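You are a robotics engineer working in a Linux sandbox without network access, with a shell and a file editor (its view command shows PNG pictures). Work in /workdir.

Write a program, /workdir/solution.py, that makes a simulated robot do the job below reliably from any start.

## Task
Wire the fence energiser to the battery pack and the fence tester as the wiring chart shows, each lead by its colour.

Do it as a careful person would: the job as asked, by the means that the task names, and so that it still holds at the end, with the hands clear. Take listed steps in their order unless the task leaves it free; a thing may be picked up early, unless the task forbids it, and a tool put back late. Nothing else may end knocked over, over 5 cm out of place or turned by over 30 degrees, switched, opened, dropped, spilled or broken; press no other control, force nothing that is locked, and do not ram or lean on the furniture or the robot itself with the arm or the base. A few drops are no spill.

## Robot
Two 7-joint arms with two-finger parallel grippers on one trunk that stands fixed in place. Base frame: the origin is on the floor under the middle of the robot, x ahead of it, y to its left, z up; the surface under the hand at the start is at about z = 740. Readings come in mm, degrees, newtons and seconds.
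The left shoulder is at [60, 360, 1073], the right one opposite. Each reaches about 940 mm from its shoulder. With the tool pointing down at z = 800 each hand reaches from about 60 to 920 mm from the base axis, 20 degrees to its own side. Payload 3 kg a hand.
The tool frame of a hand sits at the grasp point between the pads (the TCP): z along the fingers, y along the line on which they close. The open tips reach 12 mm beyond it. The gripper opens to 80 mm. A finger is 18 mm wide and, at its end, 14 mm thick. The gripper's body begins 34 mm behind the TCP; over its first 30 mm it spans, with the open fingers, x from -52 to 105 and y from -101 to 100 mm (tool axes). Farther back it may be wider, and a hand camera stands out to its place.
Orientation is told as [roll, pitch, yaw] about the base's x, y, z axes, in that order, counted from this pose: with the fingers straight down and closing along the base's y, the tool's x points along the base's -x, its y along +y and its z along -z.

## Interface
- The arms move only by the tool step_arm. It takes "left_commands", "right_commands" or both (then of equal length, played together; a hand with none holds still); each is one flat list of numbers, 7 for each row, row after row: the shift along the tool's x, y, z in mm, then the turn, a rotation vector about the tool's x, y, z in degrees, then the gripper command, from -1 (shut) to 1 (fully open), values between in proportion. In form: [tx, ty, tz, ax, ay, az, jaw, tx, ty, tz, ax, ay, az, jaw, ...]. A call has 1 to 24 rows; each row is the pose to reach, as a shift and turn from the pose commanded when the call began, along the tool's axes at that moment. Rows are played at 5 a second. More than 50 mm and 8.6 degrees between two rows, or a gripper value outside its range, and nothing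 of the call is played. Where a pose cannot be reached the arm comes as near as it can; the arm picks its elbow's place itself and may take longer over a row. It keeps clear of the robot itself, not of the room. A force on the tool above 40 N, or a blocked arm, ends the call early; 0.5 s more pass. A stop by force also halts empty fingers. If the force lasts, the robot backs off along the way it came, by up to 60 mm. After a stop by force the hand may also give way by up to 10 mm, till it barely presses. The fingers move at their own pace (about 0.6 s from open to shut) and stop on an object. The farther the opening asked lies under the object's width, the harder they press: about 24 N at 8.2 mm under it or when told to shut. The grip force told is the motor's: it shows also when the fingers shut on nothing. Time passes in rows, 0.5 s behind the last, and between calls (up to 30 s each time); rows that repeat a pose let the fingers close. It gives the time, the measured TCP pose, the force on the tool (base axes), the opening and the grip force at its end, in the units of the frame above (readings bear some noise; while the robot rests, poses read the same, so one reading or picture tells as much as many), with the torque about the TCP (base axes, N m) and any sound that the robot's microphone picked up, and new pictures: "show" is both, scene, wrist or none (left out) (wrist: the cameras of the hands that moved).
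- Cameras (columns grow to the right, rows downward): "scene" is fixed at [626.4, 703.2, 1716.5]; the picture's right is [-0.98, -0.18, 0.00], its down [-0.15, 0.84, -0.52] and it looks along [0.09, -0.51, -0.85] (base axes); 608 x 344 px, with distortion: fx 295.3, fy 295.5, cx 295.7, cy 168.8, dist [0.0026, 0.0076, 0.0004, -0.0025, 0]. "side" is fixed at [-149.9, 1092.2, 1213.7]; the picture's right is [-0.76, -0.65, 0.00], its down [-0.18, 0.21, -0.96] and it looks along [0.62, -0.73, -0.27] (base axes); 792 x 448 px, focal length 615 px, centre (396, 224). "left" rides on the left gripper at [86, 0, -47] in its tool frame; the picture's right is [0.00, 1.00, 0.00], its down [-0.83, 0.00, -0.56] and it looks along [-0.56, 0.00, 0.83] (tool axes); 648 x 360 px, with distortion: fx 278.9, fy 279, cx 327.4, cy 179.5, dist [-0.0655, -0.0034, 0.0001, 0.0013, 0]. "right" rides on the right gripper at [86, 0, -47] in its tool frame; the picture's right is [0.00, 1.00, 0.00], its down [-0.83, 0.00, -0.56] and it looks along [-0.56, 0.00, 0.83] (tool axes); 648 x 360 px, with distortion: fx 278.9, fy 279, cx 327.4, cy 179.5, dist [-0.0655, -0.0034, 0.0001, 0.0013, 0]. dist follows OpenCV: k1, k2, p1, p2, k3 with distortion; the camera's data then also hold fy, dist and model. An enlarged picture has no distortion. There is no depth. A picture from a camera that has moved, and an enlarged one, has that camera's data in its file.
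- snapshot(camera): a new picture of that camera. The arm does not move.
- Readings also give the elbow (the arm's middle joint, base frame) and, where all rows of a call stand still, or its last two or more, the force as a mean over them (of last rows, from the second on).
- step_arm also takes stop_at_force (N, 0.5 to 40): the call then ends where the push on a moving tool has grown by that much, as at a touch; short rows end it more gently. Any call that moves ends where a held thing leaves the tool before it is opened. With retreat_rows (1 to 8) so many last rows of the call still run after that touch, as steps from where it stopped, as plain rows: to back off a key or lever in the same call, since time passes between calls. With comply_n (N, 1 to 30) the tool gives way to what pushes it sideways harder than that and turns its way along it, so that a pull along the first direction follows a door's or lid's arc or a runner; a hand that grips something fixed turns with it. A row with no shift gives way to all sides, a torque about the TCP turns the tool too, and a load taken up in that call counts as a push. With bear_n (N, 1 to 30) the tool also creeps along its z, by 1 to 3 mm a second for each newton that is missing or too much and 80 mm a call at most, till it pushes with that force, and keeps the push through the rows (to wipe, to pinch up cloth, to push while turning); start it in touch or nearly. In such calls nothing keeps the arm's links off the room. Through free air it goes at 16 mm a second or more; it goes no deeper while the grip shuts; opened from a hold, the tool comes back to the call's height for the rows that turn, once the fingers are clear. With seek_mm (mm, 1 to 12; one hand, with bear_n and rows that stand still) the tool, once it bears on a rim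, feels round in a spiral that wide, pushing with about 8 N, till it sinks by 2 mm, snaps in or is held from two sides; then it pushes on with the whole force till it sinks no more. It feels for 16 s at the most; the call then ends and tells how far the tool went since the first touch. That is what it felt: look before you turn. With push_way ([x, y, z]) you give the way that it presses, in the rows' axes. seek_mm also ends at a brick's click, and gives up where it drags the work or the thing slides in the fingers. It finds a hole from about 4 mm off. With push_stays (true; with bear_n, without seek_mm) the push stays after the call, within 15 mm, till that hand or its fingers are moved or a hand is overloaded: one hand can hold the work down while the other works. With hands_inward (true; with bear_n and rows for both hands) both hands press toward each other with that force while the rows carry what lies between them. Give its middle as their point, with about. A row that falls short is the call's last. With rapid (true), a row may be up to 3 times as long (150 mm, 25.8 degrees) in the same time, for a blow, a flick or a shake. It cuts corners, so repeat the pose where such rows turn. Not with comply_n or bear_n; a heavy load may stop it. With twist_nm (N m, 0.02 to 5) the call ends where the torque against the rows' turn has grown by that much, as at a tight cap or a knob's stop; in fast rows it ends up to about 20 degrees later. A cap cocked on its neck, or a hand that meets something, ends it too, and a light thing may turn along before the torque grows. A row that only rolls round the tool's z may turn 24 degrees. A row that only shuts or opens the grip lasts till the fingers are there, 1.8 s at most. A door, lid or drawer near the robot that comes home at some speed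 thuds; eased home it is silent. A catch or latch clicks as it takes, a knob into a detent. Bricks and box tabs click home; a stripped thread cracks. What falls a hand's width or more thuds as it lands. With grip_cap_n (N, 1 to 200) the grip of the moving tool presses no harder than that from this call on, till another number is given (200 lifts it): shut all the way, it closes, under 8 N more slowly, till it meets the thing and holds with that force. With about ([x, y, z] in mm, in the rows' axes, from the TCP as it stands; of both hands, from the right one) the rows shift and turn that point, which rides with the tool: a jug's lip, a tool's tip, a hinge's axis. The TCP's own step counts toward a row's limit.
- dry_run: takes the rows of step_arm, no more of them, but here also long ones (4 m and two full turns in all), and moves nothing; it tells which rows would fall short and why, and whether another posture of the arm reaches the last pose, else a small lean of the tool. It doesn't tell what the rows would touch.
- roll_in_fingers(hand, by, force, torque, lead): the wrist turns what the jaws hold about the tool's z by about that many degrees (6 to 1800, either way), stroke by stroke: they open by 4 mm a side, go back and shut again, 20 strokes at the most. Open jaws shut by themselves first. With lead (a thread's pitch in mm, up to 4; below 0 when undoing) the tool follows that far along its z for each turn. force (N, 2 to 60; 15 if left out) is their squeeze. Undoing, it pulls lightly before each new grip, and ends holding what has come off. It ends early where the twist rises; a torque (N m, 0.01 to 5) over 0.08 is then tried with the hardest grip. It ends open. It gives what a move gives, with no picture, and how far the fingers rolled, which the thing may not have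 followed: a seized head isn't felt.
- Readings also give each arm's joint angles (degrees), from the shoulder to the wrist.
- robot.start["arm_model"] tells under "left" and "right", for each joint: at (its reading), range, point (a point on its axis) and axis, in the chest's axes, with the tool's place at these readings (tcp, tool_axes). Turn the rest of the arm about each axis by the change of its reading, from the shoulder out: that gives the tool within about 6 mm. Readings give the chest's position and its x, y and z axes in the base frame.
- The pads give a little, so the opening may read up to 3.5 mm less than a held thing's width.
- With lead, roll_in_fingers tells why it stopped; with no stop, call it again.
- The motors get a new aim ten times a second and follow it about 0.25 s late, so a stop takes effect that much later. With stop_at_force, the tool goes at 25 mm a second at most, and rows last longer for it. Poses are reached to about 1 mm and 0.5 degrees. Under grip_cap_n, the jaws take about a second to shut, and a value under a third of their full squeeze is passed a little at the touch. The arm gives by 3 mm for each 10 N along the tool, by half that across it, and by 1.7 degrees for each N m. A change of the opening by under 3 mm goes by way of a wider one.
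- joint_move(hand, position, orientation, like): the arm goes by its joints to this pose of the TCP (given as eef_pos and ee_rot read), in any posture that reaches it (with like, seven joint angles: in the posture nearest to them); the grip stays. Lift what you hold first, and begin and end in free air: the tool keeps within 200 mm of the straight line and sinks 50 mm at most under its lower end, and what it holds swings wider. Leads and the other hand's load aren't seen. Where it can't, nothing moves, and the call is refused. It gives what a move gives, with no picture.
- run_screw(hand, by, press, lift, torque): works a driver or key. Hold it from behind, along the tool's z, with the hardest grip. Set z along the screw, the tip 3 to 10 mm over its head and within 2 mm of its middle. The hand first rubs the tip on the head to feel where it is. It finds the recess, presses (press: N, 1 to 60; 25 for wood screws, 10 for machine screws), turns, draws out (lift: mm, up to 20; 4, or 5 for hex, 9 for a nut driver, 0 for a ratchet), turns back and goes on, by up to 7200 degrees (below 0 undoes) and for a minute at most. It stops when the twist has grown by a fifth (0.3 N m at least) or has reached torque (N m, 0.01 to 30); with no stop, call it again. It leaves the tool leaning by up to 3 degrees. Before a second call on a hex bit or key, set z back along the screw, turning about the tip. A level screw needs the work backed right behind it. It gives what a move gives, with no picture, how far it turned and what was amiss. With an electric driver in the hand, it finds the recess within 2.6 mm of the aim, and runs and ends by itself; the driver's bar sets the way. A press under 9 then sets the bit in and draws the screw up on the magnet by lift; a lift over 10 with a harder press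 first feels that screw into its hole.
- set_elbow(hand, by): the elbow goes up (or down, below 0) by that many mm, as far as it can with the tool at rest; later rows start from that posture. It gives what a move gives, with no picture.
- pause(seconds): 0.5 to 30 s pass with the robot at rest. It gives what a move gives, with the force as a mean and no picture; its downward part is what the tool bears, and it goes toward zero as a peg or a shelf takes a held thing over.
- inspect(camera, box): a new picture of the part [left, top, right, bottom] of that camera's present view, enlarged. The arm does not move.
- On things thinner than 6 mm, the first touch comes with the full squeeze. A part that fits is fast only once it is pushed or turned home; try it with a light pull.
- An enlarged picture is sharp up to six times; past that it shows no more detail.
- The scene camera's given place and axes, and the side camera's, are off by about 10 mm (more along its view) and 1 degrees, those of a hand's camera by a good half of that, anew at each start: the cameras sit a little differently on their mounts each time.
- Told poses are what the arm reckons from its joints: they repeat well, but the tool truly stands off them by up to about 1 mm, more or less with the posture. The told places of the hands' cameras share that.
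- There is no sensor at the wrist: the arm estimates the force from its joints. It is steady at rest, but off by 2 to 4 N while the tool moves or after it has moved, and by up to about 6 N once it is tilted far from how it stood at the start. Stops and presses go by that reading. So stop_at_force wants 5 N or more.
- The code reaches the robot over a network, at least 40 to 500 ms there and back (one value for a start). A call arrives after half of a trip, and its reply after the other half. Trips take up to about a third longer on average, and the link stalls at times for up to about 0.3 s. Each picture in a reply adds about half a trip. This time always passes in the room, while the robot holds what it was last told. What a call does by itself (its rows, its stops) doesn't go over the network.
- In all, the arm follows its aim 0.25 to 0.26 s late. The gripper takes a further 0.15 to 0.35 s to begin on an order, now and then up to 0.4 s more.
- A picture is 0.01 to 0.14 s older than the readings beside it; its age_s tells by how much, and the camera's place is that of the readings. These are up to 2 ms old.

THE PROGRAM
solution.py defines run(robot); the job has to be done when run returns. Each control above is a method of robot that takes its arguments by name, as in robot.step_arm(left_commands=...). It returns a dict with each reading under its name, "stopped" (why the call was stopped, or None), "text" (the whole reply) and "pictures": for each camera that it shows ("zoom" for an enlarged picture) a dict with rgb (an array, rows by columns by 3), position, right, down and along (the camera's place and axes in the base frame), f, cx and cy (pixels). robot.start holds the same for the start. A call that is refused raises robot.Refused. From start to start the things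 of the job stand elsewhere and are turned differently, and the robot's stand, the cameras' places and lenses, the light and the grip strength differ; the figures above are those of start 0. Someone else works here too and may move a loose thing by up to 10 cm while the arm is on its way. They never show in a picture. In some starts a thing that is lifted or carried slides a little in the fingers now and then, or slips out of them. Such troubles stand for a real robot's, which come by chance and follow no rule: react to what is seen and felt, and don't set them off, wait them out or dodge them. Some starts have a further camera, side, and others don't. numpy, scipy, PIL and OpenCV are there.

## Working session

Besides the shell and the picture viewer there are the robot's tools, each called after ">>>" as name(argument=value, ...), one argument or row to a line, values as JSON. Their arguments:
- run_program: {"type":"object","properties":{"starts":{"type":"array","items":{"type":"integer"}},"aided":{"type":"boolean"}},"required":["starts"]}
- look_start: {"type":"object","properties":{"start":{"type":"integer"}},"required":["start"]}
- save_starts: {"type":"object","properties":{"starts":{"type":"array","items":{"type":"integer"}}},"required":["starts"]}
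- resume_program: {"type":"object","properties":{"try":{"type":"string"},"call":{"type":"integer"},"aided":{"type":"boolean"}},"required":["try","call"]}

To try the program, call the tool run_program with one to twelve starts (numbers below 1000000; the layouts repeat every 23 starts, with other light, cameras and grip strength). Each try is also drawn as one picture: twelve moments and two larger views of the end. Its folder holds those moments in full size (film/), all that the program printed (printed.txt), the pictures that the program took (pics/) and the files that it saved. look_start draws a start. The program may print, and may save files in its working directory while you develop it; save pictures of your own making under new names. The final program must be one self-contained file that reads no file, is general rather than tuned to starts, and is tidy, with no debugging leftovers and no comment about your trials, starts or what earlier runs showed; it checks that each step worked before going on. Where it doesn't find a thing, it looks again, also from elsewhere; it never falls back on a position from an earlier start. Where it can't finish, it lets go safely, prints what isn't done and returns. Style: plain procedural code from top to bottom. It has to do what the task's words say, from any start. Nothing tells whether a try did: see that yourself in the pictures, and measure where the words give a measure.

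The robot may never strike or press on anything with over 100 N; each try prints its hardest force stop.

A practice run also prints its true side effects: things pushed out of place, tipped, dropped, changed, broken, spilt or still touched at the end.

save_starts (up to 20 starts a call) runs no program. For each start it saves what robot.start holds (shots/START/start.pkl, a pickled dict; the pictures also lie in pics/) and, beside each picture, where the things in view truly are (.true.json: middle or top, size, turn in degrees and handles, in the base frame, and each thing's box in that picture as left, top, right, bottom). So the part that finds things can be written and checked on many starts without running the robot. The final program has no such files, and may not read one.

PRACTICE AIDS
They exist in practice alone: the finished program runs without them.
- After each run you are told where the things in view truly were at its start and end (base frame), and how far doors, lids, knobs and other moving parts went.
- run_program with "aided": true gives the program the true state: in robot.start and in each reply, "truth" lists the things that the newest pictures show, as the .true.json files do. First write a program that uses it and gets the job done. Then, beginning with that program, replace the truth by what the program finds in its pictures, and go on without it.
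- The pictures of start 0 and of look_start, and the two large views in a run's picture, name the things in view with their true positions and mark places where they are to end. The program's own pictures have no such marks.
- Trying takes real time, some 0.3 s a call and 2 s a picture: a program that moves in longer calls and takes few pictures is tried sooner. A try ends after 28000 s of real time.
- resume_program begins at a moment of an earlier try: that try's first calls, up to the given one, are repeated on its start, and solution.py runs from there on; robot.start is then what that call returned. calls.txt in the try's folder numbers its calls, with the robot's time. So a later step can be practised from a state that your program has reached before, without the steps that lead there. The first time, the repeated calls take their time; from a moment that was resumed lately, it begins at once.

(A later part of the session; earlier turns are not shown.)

>>> run_program(
  starts=[115012,115013,115014,115015,115016,115017,115018,115019,115020,115021,115022,115031],
)

```text
start 115012: the program ran to its end; ended at 765 s after 306 calls; force stops 0; side effects: none; picture: runs/057_start115012/film.png
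truly, at the start (base frame, mm): red lead middle [636.0, 406.0, 743.0]; red plug middle [756.0, 435.0, 746.0], turned -93.0 degrees; red plug middle [754.0, 366.0, 746.0], turned -91.0 degrees; black lead middle [711.0, 414.0, 744.0]; black plug middle [812.0, 472.0, 746.0], turned -79.0 degrees; black plug middle [844.0, 402.0, 746.0], turned -81.0 degrees; green lead middle [596.0, -223.0, 743.0]; green plug middle [680.0, -132.0, 746.0], turned -59.0 degrees; green plug middle [715.0, -190.0, 746.0], turned -59.0 degrees; orange lead middle [773.0, -226.0, 743.0]; orange plug middle [900.0, -207.0, 746.0], turned -108.0 degrees; orange plug middle [879.0, -271.0, 746.0], turned -108.0 degrees; battery pack middle [795.0, 280.0, 811.0], turned -90.0 degrees; fence tester middle [777.0, -85.0, 795.0], turned -95.0 degrees; fence energiser middle [795.0, 100.0, 800.0], turned -90.0 degrees
truly, at the end (base frame, mm): red lead middle [618.0, 239.0, 759.0]; red plug middle [732.0, 306.0, 780.0], turned -91.0 degrees; red plug middle [733.0, 175.0, 780.0], turned -90.0 degrees; black lead middle [624.0, 194.0, 773.0]; black plug middle [733.0, 126.0, 780.0], turned -90.0 degrees; black plug middle [732.0, 254.0, 780.0], turned 90.0 degrees; green lead middle [617.0, -8.0, 759.0]; green plug middle [733.0, 74.0, 780.0], turned -90.0 degrees; green plug middle [722.0, -105.0, 780.0], turned -96.0 degrees; orange lead middle [614.0, -14.0, 760.0]; orange plug middle [733.0, 25.0, 780.0], turned -90.0 degrees; orange plug middle [727.0, -54.0, 780.0], turned -94.0 degrees; fence tester middle [788.0, -86.0, 795.0], turned -95.0 degrees; label middle [788.0, 695.0, 815.0], turned -90.0 degrees; battery pack middle [795.0, 280.0, 811.0], turned -90.0 degrees; follower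 middle [755.0, -500.0, 760.0], turned -90.0 degrees

start 115013: the program ran to its end; ended at 794 s after 356 calls; force stops 0; side effects: none; picture: runs/057_start115013/film.png
truly, at the start (base frame, mm): red lead middle [725.0, 410.0, 743.0]; red plug middle [846.0, 439.0, 746.0], turned -92.0 degrees; red plug middle [843.0, 371.0, 746.0], turned -92.0 degrees; black lead middle [713.0, 557.0, 743.0]; black plug middle [835.0, 580.0, 746.0], turned -95.0 degrees; black plug middle [829.0, 512.0, 746.0], turned -95.0 degrees; green lead middle [603.0, -232.0, 743.0]; green plug middle [719.0, -189.0, 747.0], turned -86.0 degrees; green plug middle [724.0, -257.0, 746.0], turned -86.0 degrees; orange lead middle [718.0, -190.0, 743.0]; orange plug middle [841.0, -178.0, 746.0], turned -101.0 degrees; orange plug middle [828.0, -245.0, 746.0], turned -101.0 degrees; fence tester middle [775.0, -84.0, 795.0], turned -90.0 degrees; battery pack middle [795.0, 280.0, 811.0], turned -90.0 degrees; fence energiser middle [795.0, 100.0, 800.0], turned -90.0 degrees
truly, at the end (base frame, mm): red lead middle [618.0, 236.0, 759.0]; red plug middle [732.0, 306.0, 780.0], turned -90.0 degrees; red plug middle [732.0, 174.0, 780.0], turned -90.0 degrees; black lead middle [617.0, 185.0, 760.0]; black plug middle [732.0, 254.0, 780.0], turned -90.0 degrees; black plug middle [732.0, 125.0, 780.0], turned -90.0 degrees; green lead middle [622.0, -18.0, 759.0]; green plug middle [733.0, 73.0, 780.0], turned -89.0 degrees; green plug middle [733.0, -109.0, 780.0], turned -91.0 degrees; orange lead middle [616.0, -14.0, 760.0]; orange plug middle [733.0, 24.0, 780.0], turned -90.0 degrees; orange plug middle [733.0, -57.0, 780.0], turned -89.0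 degrees; label middle [788.0, 695.0, 815.0], turned -90.0 degrees; battery pack middle [795.0, 280.0, 811.0], turned -90.0 degrees; fence tester middle [796.0, -83.0, 795.0], turned -90.0 degrees; follower middle [755.0, -500.0, 760.0], turned -90.0 degrees

start 115014: the program ran to its end; ended at 702 s after 295 calls; force stops 0; side effects: none; picture: runs/057_start115014/film.png
truly, at the start (base frame, mm): red lead middle [755.0, 563.0, 743.0]; red plug middle [878.0, 566.0, 746.0], turned -105.0 degrees; red plug middle [861.0, 500.0, 746.0], turned -105.0 degrees; black lead middle [677.0, 627.0, 744.0]; black plug middle [801.0, 637.0, 746.0], turned -101.0 degrees; black plug middle [787.0, 571.0, 746.0], turned -102.0 degrees; green lead middle [570.0, -98.0, 741.0]; green plug middle [690.0, -67.0, 746.0], turned -91.0 degrees; green plug middle [688.0, -135.0, 746.0], turned -91.0 degrees; orange lead middle [751.0, -149.0, 743.0]; orange plug middle [874.0, -110.0, 746.0], turned -114.0 degrees; orange plug middle [847.0, -172.0, 746.0], turned -114.0 degrees; fence tester middle [795.0, 20.0, 795.0], turned -90.0 degrees; battery pack middle [761.0, 382.0, 811.0], turned -88.0 degrees
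truly, at the end (base frame, mm): red lead middle [599.0, 326.0, 757.0]; red plug middle [698.0, 406.0, 780.0], turned -88.0 degrees; red plug middle [726.0, 275.0, 780.0], turned -89.0 degrees; black lead middle [600.0, 278.0, 756.0]; black plug middle [700.0, 354.0, 780.0], turned -88.0 degrees; black plug middle [727.0, 226.0, 780.0], turned -89.0 degrees; green lead middle [620.0, 82.0, 759.0]; green plug middle [728.0, 174.0, 780.0], turned -89.0 degrees; green plug middle [733.0, -6.0, 780.0], turned -90.0 degrees; orange lead middle [620.0, 58.0, 760.0]; orange plug middle [729.0, 125.0, 780.0], turned -89.0 degrees; orange plug middle [733.0, 46.0, 780.0], turned -90.0 degrees; battery pack middle [762.0, 382.0, 811.0], turned -88.0 degrees; label middle [788.0, 795.0, 815.0], turned -90.0 degrees; fence tester middle [796.0, 20.0, 795.0], turned -90.0 degrees; follower middle [755.0, -400.0, 760.0], turned -90.0 degrees

start 115015: the program ran to its end; ended at 567 s after 250 calls; force stops 0; side effects: none; picture: runs/057_start115015/film.png
truly, at the start (base frame, mm): red lead middle [773.0, 478.0, 743.0]; red plug middle [885.0, 530.0, 746.0], turned -81.0 degrees; red plug middle [895.0, 463.0, 746.0], turned -81.0 degrees; black lead middle [624.0, 656.0, 743.0]; black plug middle [747.0, 644.0, 746.0], turned -112.0 degrees; black plug middle [722.0, 581.0, 746.0], turned -112.0 degrees; green lead middle [583.0, -163.0, 742.0]; green plug middle [669.0, -74.0, 746.0], turned -60.0 degrees; green plug middle [703.0, -133.0, 746.0], turned -60.0 degrees; orange lead middle [759.0, -186.0, 743.0]; orange plug middle [884.0, -208.0, 746.0], turned -123.0 degrees; orange plug middle [847.0, -265.0, 746.0], turned -123.0 degrees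; fence tester middle [795.0, -30.0, 795.0], turned -90.0 degrees; fence energiser middle [795.0, 150.0, 800.0], turned -90.0 degrees
truly, at the end (base frame, mm): red lead middle [618.0, 287.0, 759.0]; red plug middle [732.0, 356.0, 780.0], turned -90.0 degrees; red plug middle [733.0, 225.0, 780.0], turned -90.0 degrees; black lead middle [617.0, 240.0, 760.0]; black plug middle [732.0, 304.0, 780.0], turned -90.0 degrees; black plug middle [733.0, 176.0, 780.0], turned -90.0 degrees; green lead middle [622.0, 36.0, 759.0]; green plug middle [733.0, 124.0, 780.0], turned -90.0 degrees; green plug middle [733.0, -56.0, 780.0], turned -90.0 degrees; orange lead middle [617.0, 26.0, 760.0]; orange plug middle [733.0, 75.0, 780.0], turned -90.0 degrees; orange plug middle [733.0, -4.0, 780.0], turned -90.0 degrees; label middle [788.0, 745.0, 815.0], turned -90.0 degrees; fence tester middle [796.0, -30.0, 795.0], turned -90.0 degrees; battery pack middle [795.0, 330.0, 811.0], turned -90.0 degrees; follower middle [755.0, -450.0, 760.0], turned -90.0 degrees

start 115016: the program ran to its end; ended at 700 s after 303 calls; force stops 0; side effects: none; picture: runs/057_start115016/film.png
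truly, at the start (base frame, mm): red lead middle [783.0, 470.0, 743.0]; red plug middle [908.0, 458.0, 746.0], turned -116.0 degrees; red plug middle [878.0, 397.0, 746.0], turned -116.0 degrees; black lead middle [638.0, 525.0, 743.0]; black plug middle [740.0, 595.0, 746.0], turned -71.0 degrees; black plug middle [761.0, 531.0, 746.0], turned -71.0 degrees; green lead middle [788.0, -252.0, 743.0]; green plug middle [879.0, -178.0, 746.0], turned -63.0 degrees; green plug middle [910.0, -239.0, 746.0], turned -63.0 degrees; orange lead middle [694.0, -257.0, 743.0]; orange plug middle [817.0, -247.0, 746.0], turned -101.0 degrees; orange plug middle [804.0, -314.0, 746.0], turned -101.0 degrees; fence tester middle [795.0, -80.0, 795.0], turned -90.0 degrees; battery pack middle [795.0, 280.0, 811.0], turned -90.0 degrees; fence energiser middle [795.0, 100.0, 800.0], turned -90.0 degrees; follower middle [755.0, -500.0, 760.0], turned -90.0 degrees
truly, at the end (base frame, mm): red lead middle [618.0, 229.0, 760.0]; red plug middle [732.0, 305.0, 780.0], turned -89.0 degrees; red plug middle [733.0, 174.0, 780.0], turned -90.0 degrees; black lead middle [618.0, 188.0, 759.0]; black plug middle [733.0, 253.0, 780.0], turned -90.0 degrees; black plug middle [733.0, 125.0, 780.0], turned -90.0 degrees; green lead middle [624.0, -14.0, 759.0]; green plug middle [733.0, 73.0, 780.0], turned -90.0 degrees; green plug middle [733.0, -106.0, 780.0], turned -90.0 degrees; orange lead middle [617.0, -7.0, 759.0]; orange plug middle [733.0, 24.0, 780.0], turned -90.0 degrees; orange plug middle [733.0, -54.0, 780.0], turned -90.0 degrees; label middle [788.0, 695.0, 815.0], turned -90.0 degrees; battery pack middle [795.0, 279.0, 811.0], turned -90.0 degrees; fence tester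 middle [796.0, -80.0, 795.0], turned -90.0 degrees; follower middle [755.0, -500.0, 760.0], turned -90.0 degrees

start 115017: the program ran to its end; ended at 624 s after 281 calls; force stops 0; side effects: none; picture: runs/057_start115017/film.png
truly, at the start (base frame, mm): red lead middle [579.0, 337.0, 742.0]; red plug middle [702.0, 350.0, 746.0], turned -100.0 degrees; red plug middle [691.0, 284.0, 746.0], turned -100.0 degrees; black lead middle [607.0, 564.0, 743.0]; black plug middle [730.0, 578.0, 746.0], turned -99.0 degrees; black plug middle [719.0, 511.0, 746.0], turned -99.0 degrees; green lead middle [681.0, -181.0, 745.0]; green plug middle [801.0, -182.0, 746.0], turned -104.0 degrees; green plug middle [785.0, -248.0, 746.0], turned -104.0 degrees; orange lead middle [573.0, -167.0, 742.0]; orange plug middle [695.0, -148.0, 746.0], turned -97.0 degrees; orange plug middle [687.0, -215.0, 746.0], turned -97.0 degrees; battery pack middle [795.0, 280.0, 811.0], turned -90.0 degrees; fence tester middle [795.0, -80.0, 795.0], turned -90.0 degrees; fence energiser middle [795.0, 100.0, 800.0], turned -90.0 degrees
truly, at the end (base frame, mm): red lead middle [618.0, 242.0, 759.0]; red plug middle [732.0, 305.0, 780.0], turned -89.0 degrees; red plug middle [733.0, 175.0, 780.0], turned -90.0 degrees; black lead middle [617.0, 188.0, 760.0]; black plug middle [732.0, 253.0, 780.0], turned -90.0 degrees; black plug middle [733.0, 126.0, 780.0], turned -90.0 degrees; green lead middle [623.0, -12.0, 758.0]; green plug middle [733.0, 73.0, 780.0], turned -90.0 degrees; green plug middle [733.0, -106.0, 780.0], turned -90.0 degrees; orange lead middle [617.0, -11.0, 760.0]; orange plug middle [733.0, 25.0, 780.0], turned -90.0 degrees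; orange plug middle [733.0, -54.0, 780.0], turned -90.0 degrees; label middle [788.0, 695.0, 815.0], turned -90.0 degrees; fence tester middle [796.0, -80.0, 795.0], turned -90.0 degrees; battery pack middle [795.0, 280.0, 811.0], turned -90.0 degrees; follower middle [755.0, -500.0, 760.0], turned -90.0 degrees

start 115018: the program ran to its end; ended at 586 s after 249 calls; force stops 0; side effects: none; picture: runs/057_start115018/film.png
truly, at the start (base frame, mm): red lead middle [816.0, 394.0, 743.0]; red plug middle [939.0, 394.0, 746.0], turned -105.0 degrees; red plug middle [922.0, 330.0, 746.0], turned -110.0 degrees; black lead middle [572.0, 398.0, 742.0]; black plug middle [665.0, 478.0, 746.0], turned -65.0 degrees; black plug middle [693.0, 417.0, 746.0], turned -65.0 degrees; green lead middle [623.0, -191.0, 743.0]; green plug middle [744.0, -165.0, 746.0], turned -93.0 degrees; green plug middle [740.0, -232.0, 746.0], turned -93.0 degrees; orange lead middle [682.0, -325.0, 743.0]; orange plug middle [802.0, -298.0, 746.0], turned -93.0 degrees; orange plug middle [798.0, -366.0, 746.0], turned -93.0 degrees; fence tester middle [795.0, -80.0, 795.0], turned -90.0 degrees; battery pack middle [795.0, 280.0, 811.0], turned -90.0 degrees; fence energiser middle [795.0, 100.0, 800.0], turned -90.0 degrees; wiring chart middle [996.0, -25.0, 873.0], turned -96.0 degrees
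truly, at the end (base frame, mm): red lead middle [618.0, 236.0, 760.0]; red plug middle [732.0, 305.0, 780.0], turned -90.0 degrees; red plug middle [733.0, 175.0, 780.0], turned -90.0 degrees; black lead middle [618.0, 184.0, 759.0]; black plug middle [732.0, 254.0, 780.0], turned -90.0 degrees; black plug middle [733.0, 126.0, 780.0], turned -90.0 degrees; green lead middle [622.0, -14.0, 759.0]; green plug middle [733.0, 74.0, 780.0], turned -90.0 degrees; green plug middle [733.0, -106.0, 780.0], turned -90.0 degrees; orange lead middle [616.0, -12.0, 760.0]; orange plug middle [733.0, 25.0, 780.0], turned -90.0 degrees; orange plug middle [733.0, -54.0, 780.0], turned -90.0 degrees; label middle [788.0, 695.0, 815.0], turned -90.0 degrees; battery pack middle [795.0, 280.0, 811.0], turned -90.0 degrees; fence tester middle [796.0, -80.0, 795.0], turned -90.0 degrees; follower middle [755.0, -500.0, 760.0], turned -90.0 degrees

start 115019: the program ran to its end; ended at 641 s after 247 calls; force stops 0; side effects: none; picture: runs/057_start115019/film.png
truly, at the start (base frame, mm): red lead middle [573.0, 337.0, 742.0]; red plug middle [659.0, 426.0, 746.0], turned -60.0 degrees; red plug middle [692.0, 368.0, 746.0], turned -60.0 degrees; black lead middle [681.0, 627.0, 743.0]; black plug middle [800.0, 591.0, 746.0], turned -123.0 degrees; black plug middle [763.0, 534.0, 746.0], turned -123.0 degrees; green lead middle [572.0, -165.0, 742.0]; green plug middle [695.0, -177.0, 746.0], turned -111.0 degrees; green plug middle [671.0, -239.0, 746.0], turned -111.0 degrees; orange lead middle [720.0, -262.0, 743.0]; orange plug middle [838.0, -209.0, 746.0], turned -106.0 degrees; orange plug middle [820.0, -275.0, 746.0], turned -106.0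 degrees; battery pack middle [789.0, 287.0, 811.0], turned -89.0 degrees; fence energiser middle [795.0, 100.0, 800.0], turned -90.0 degrees; fence tester middle [795.0, -80.0, 795.0], turned -90.0 degrees
truly, at the end (base frame, mm): red lead middle [615.0, 238.0, 759.0]; red plug middle [726.0, 312.0, 780.0], turned -89.0 degrees; red plug middle [733.0, 175.0, 780.0], turned -90.0 degrees; black lead middle [615.0, 186.0, 760.0]; black plug middle [727.0, 260.0, 780.0], turned -89.0 degrees; black plug middle [733.0, 126.0, 780.0], turned -90.0 degrees; green lead middle [622.0, -14.0, 759.0]; green plug middle [733.0, 74.0, 780.0], turned -90.0 degrees; green plug middle [733.0, -106.0, 780.0], turned -90.0 degrees; orange lead middle [621.0, -40.0, 760.0]; orange plug middle [733.0, 25.0, 780.0], turned -90.0 degrees; orange plug middle [733.0, -54.0, 780.0], turned -90.0 degrees; label middle [788.0, 695.0, 815.0], turned -90.0 degrees; battery pack middle [790.0, 287.0, 811.0], turned -89.0 degrees; fence tester middle [796.0, -80.0, 795.0], turned -90.0 degrees; follower middle [755.0, -500.0, 760.0], turned -90.0 degrees

start 115020: the program ran to its end; ended at 658 s after 285 calls; force stops 0; side effects: none; picture: runs/057_start115020/film.png
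truly, at the start (base frame, mm): red lead middle [700.0, 392.0, 743.0]; red plug middle [816.0, 432.0, 746.0], turned -87.0 degrees; red plug middle [820.0, 364.0, 746.0], turned -87.0 degrees; black lead middle [761.0, 559.0, 743.0]; black plug middle [884.0, 548.0, 746.0], turned -111.0 degrees; black plug middle [859.0, 484.0, 746.0], turned -111.0 degrees; green lead middle [796.0, -196.0, 743.0]; green plug middle [923.0, -215.0, 746.0], turned -123.0 degrees; green plug middle [886.0, -272.0, 746.0], turned -123.0 degrees; orange lead middle [594.0, -280.0, 743.0]; orange plug middle [717.0, -291.0, 746.0], turned -111.0 degrees; orange plug middle [693.0, -354.0, 746.0], turned -111.0 degrees; fence tester middle [773.0, -89.0, 795.0], turned -92.0 degrees; battery pack middle [795.0, 280.0, 811.0], turned -90.0 degrees
truly, at the end (base frame, mm): red lead middle [618.0, 236.0, 759.0]; red plug middle [732.0, 305.0, 780.0], turned -90.0 degrees; red plug middle [733.0, 175.0, 780.0], turned -90.0 degrees; black lead middle [617.0, 189.0, 760.0]; black plug middle [732.0, 254.0, 780.0], turned -90.0 degrees; black plug middle [733.0, 126.0, 780.0], turned -90.0 degrees; green lead middle [622.0, -21.0, 761.0]; green plug middle [733.0, 74.0, 780.0], turned -90.0 degrees; green plug middle [733.0, -112.0, 780.0], turned -91.0 degrees; orange lead middle [617.0, -8.0, 758.0]; orange plug middle [733.0, 25.0, 780.0], turned -90.0 degrees; orange plug middle [733.0, -60.0, 780.0], turned -89.0 degrees; label middle [788.0, 695.0, 815.0], turned -90.0 degrees; battery pack middle [795.0, 280.0, 811.0], turned -90.0 degrees; fence tester middle [796.0, -86.0, 795.0], turned -90.0 degrees; follower middle [755.0, -500.0, 760.0], turned -90.0 degrees

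start 115021: the program ran to its end; ended at 679 s after 294 calls; force stops 0; side effects: none; picture: runs/057_start115021/film.png
truly, at the start (base frame, mm): red lead middle [621.0, 404.0, 743.0]; red plug middle [734.0, 453.0, 746.0], turned -83.0 degrees; red plug middle [743.0, 385.0, 746.0], turned -83.0 degrees; black lead middle [792.0, 592.0, 743.0]; black plug middle [917.0, 564.0, 746.0], turned -129.0 degrees; black plug middle [875.0, 511.0, 746.0], turned -129.0 degrees; green lead middle [807.0, -214.0, 743.0]; green plug middle [923.0, -171.0, 746.0], turned -86.0 degrees; green plug middle [928.0, -239.0, 746.0], turned -86.0 degrees; orange lead middle [813.0, -311.0, 743.0]; orange plug middle [933.0, -279.0, 746.0], turned -91.0 degrees; orange plug middle [932.0, -347.0, 746.0], turned -91.0 degrees; battery pack middle [780.0, 282.0, 811.0], turned -91.0 degrees; fence tester middle [786.0, -87.0, 795.0], turned -93.0 degrees
truly, at the end (base frame, mm): red lead middle [611.0, 236.0, 758.0]; red plug middle [718.0, 309.0, 780.0], turned -91.0 degrees; red plug middle [733.0, 175.0, 780.0], turned -90.0 degrees; black lead middle [613.0, 172.0, 760.0]; black plug middle [717.0, 257.0, 780.0], turned -91.0 degrees; black plug middle [733.0, 126.0, 780.0], turned -90.0 degrees; green lead middle [621.0, -12.0, 759.0]; green plug middle [733.0, 74.0, 780.0], turned -90.0 degrees; green plug middle [729.0, -110.0, 780.0], turned -93.0 degrees; orange lead middle [616.0, -17.0, 760.0]; orange plug middle [733.0, 25.0, 780.0], turned -90.0 degrees; orange plug middle [731.0, -58.0, 780.0], turned -91.0 degrees; battery pack middle [780.0, 282.0, 811.0], turned -91.0 degrees; label middle [788.0, 695.0, 815.0], turned -90.0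 degrees; fence tester middle [793.0, -87.0, 795.0], turned -93.0 degrees; follower middle [755.0, -500.0, 760.0], turned -90.0 degrees

start 115022: the program ran to its end; ended at 660 s after 283 calls; force stops 0; side effects: none; picture: runs/057_start115022/film.png
truly, at the start (base frame, mm): red lead middle [815.0, 389.0, 743.0]; red plug middle [920.0, 388.0, 746.0], turned -89.0 degrees; red plug middle [921.0, 320.0, 746.0], turned -89.0 degrees; black lead middle [738.0, 519.0, 743.0]; black plug middle [859.0, 546.0, 746.0], turned -94.0 degrees; black plug middle [855.0, 478.0, 746.0], turned -94.0 degrees; green lead middle [706.0, -238.0, 743.0]; green plug middle [817.0, -183.0, 746.0], turned -80.0 degrees; green plug middle [829.0, -250.0, 746.0], turned -80.0 degrees; orange lead middle [683.0, -356.0, 743.0]; orange plug middle [788.0, -291.0, 746.0], turned -74.0 degrees; orange plug middle [806.0, -356.0, 746.0], turned -74.0 degrees; battery pack middle [781.0, 282.0, 811.0], turned -89.0 degrees; fence tester middle [772.0, -88.0, 795.0], turned -93.0 degrees; fence energiser middle [795.0, 100.0, 800.0], turned -90.0 degrees
truly, at the end (base frame, mm): red lead middle [620.0, 256.0, 759.0]; red plug middle [717.0, 306.0, 780.0], turned -89.0 degrees; red plug middle [733.0, 175.0, 780.0], turned -90.0 degrees; black lead middle [611.0, 183.0, 759.0]; black plug middle [719.0, 254.0, 780.0], turned -89.0 degrees; black plug middle [733.0, 126.0, 780.0], turned -90.0 degrees; green lead middle [619.0, -10.0, 759.0]; green plug middle [733.0, 74.0, 780.0], turned -90.0 degrees; green plug middle [725.0, -109.0, 780.0], turned -96.0 degrees; orange lead middle [615.0, -13.0, 760.0]; orange plug middle [733.0, 25.0, 780.0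], turned -90.0 degrees; orange plug middle [730.0, -58.0, 780.0], turned -94.0 degrees; battery pack middle [781.0, 282.0, 811.0], turned -89.0 degrees; fence tester middle [791.0, -90.0, 795.0], turned -95.0 degrees; label middle [788.0, 695.0, 815.0], turned -90.0 degrees; follower middle [755.0, -500.0, 760.0], turned -90.0 degrees

start 115031: the program ran to its end; ended at 645 s after 271 calls; force stops 0; side effects: none; picture: runs/057_start115031/film.png
truly, at the start (base frame, mm): red lead middle [633.0, 397.0, 743.0]; red plug middle [746.0, 448.0, 746.0], turned -82.0 degrees; red plug middle [755.0, 380.0, 746.0], turned -82.0 degrees; black lead middle [795.0, 498.0, 743.0]; black plug middle [894.0, 561.0, 746.0], turned -65.0 degrees; black plug middle [923.0, 500.0, 746.0], turned -65.0 degrees; green lead middle [757.0, -172.0, 746.0]; green plug middle [887.0, -175.0, 746.0], turned -126.0 degrees; green plug middle [847.0, -230.0, 746.0], turned -126.0 degrees; orange lead middle [602.0, -261.0, 743.0]; orange plug middle [711.0, -204.0, 746.0], turned -78.0 degrees; orange plug middle [725.0, -270.0, 746.0], turned -78.0 degrees; battery pack middle [776.0, 288.0, 811.0], turned -88.0 degrees; fence tester middle [789.0, -79.0, 795.0], turned -90.0 degrees
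truly, at the end (base frame, mm): red lead middle [605.0, 237.0, 757.0]; red plug middle [712.0, 311.0, 780.0], turned -87.0 degrees; red plug middle [726.0, 177.0, 780.0], turned -88.0 degrees; black lead middle [607.0, 197.0, 758.0]; black plug middle [714.0, 259.0, 780.0], turned -88.0 degrees; black plug middle [728.0, 128.0, 780.0], turned -88.0 degrees; green lead middle [624.0, -28.0, 758.0]; green plug middle [730.0, 76.0, 780.0], turned -88.0 degrees; green plug middle [733.0, -103.0, 780.0], turned -90.0 degrees; orange lead middle [616.0, -8.0, 760.0]; orange plug middle [732.0, 27.0, 780.0], turned -88.0 degrees; orange plug middle [733.0, -51.0, 779.0], turned -90.0 degrees; battery pack middle [776.0, 288.0, 811.0], turned -88.0 degrees; label middle [788.0, 695.0, 815.0], turned -90.0 degrees; fence tester middle [796.0, -78.0, 795.0], turned -90.0 degrees; follower middle [755.0, -500.0, 760.0], turned -90.0 degrees
```

```bash
cd /workdir && wc -c runs/057_*/printed.txt; python -c "print(230000%23)"
```

```text
0 runs/057_start115012/printed.txt
0 runs/057_start115013/printed.txt
0 runs/057_start115014/printed.txt
0 runs/057_start115015/printed.txt
0 runs/057_start115016/printed.txt
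0 runs/057_start115017/printed.txt
0 runs/057_start115018/printed.txt
0 runs/057_start115019/printed.txt
0 runs/057_start115020/printed.txt
0 runs/057_start115021/printed.txt
0 runs/057_start115022/printed.txt
0 runs/057_start115031/printed.txt
0 total
0
```

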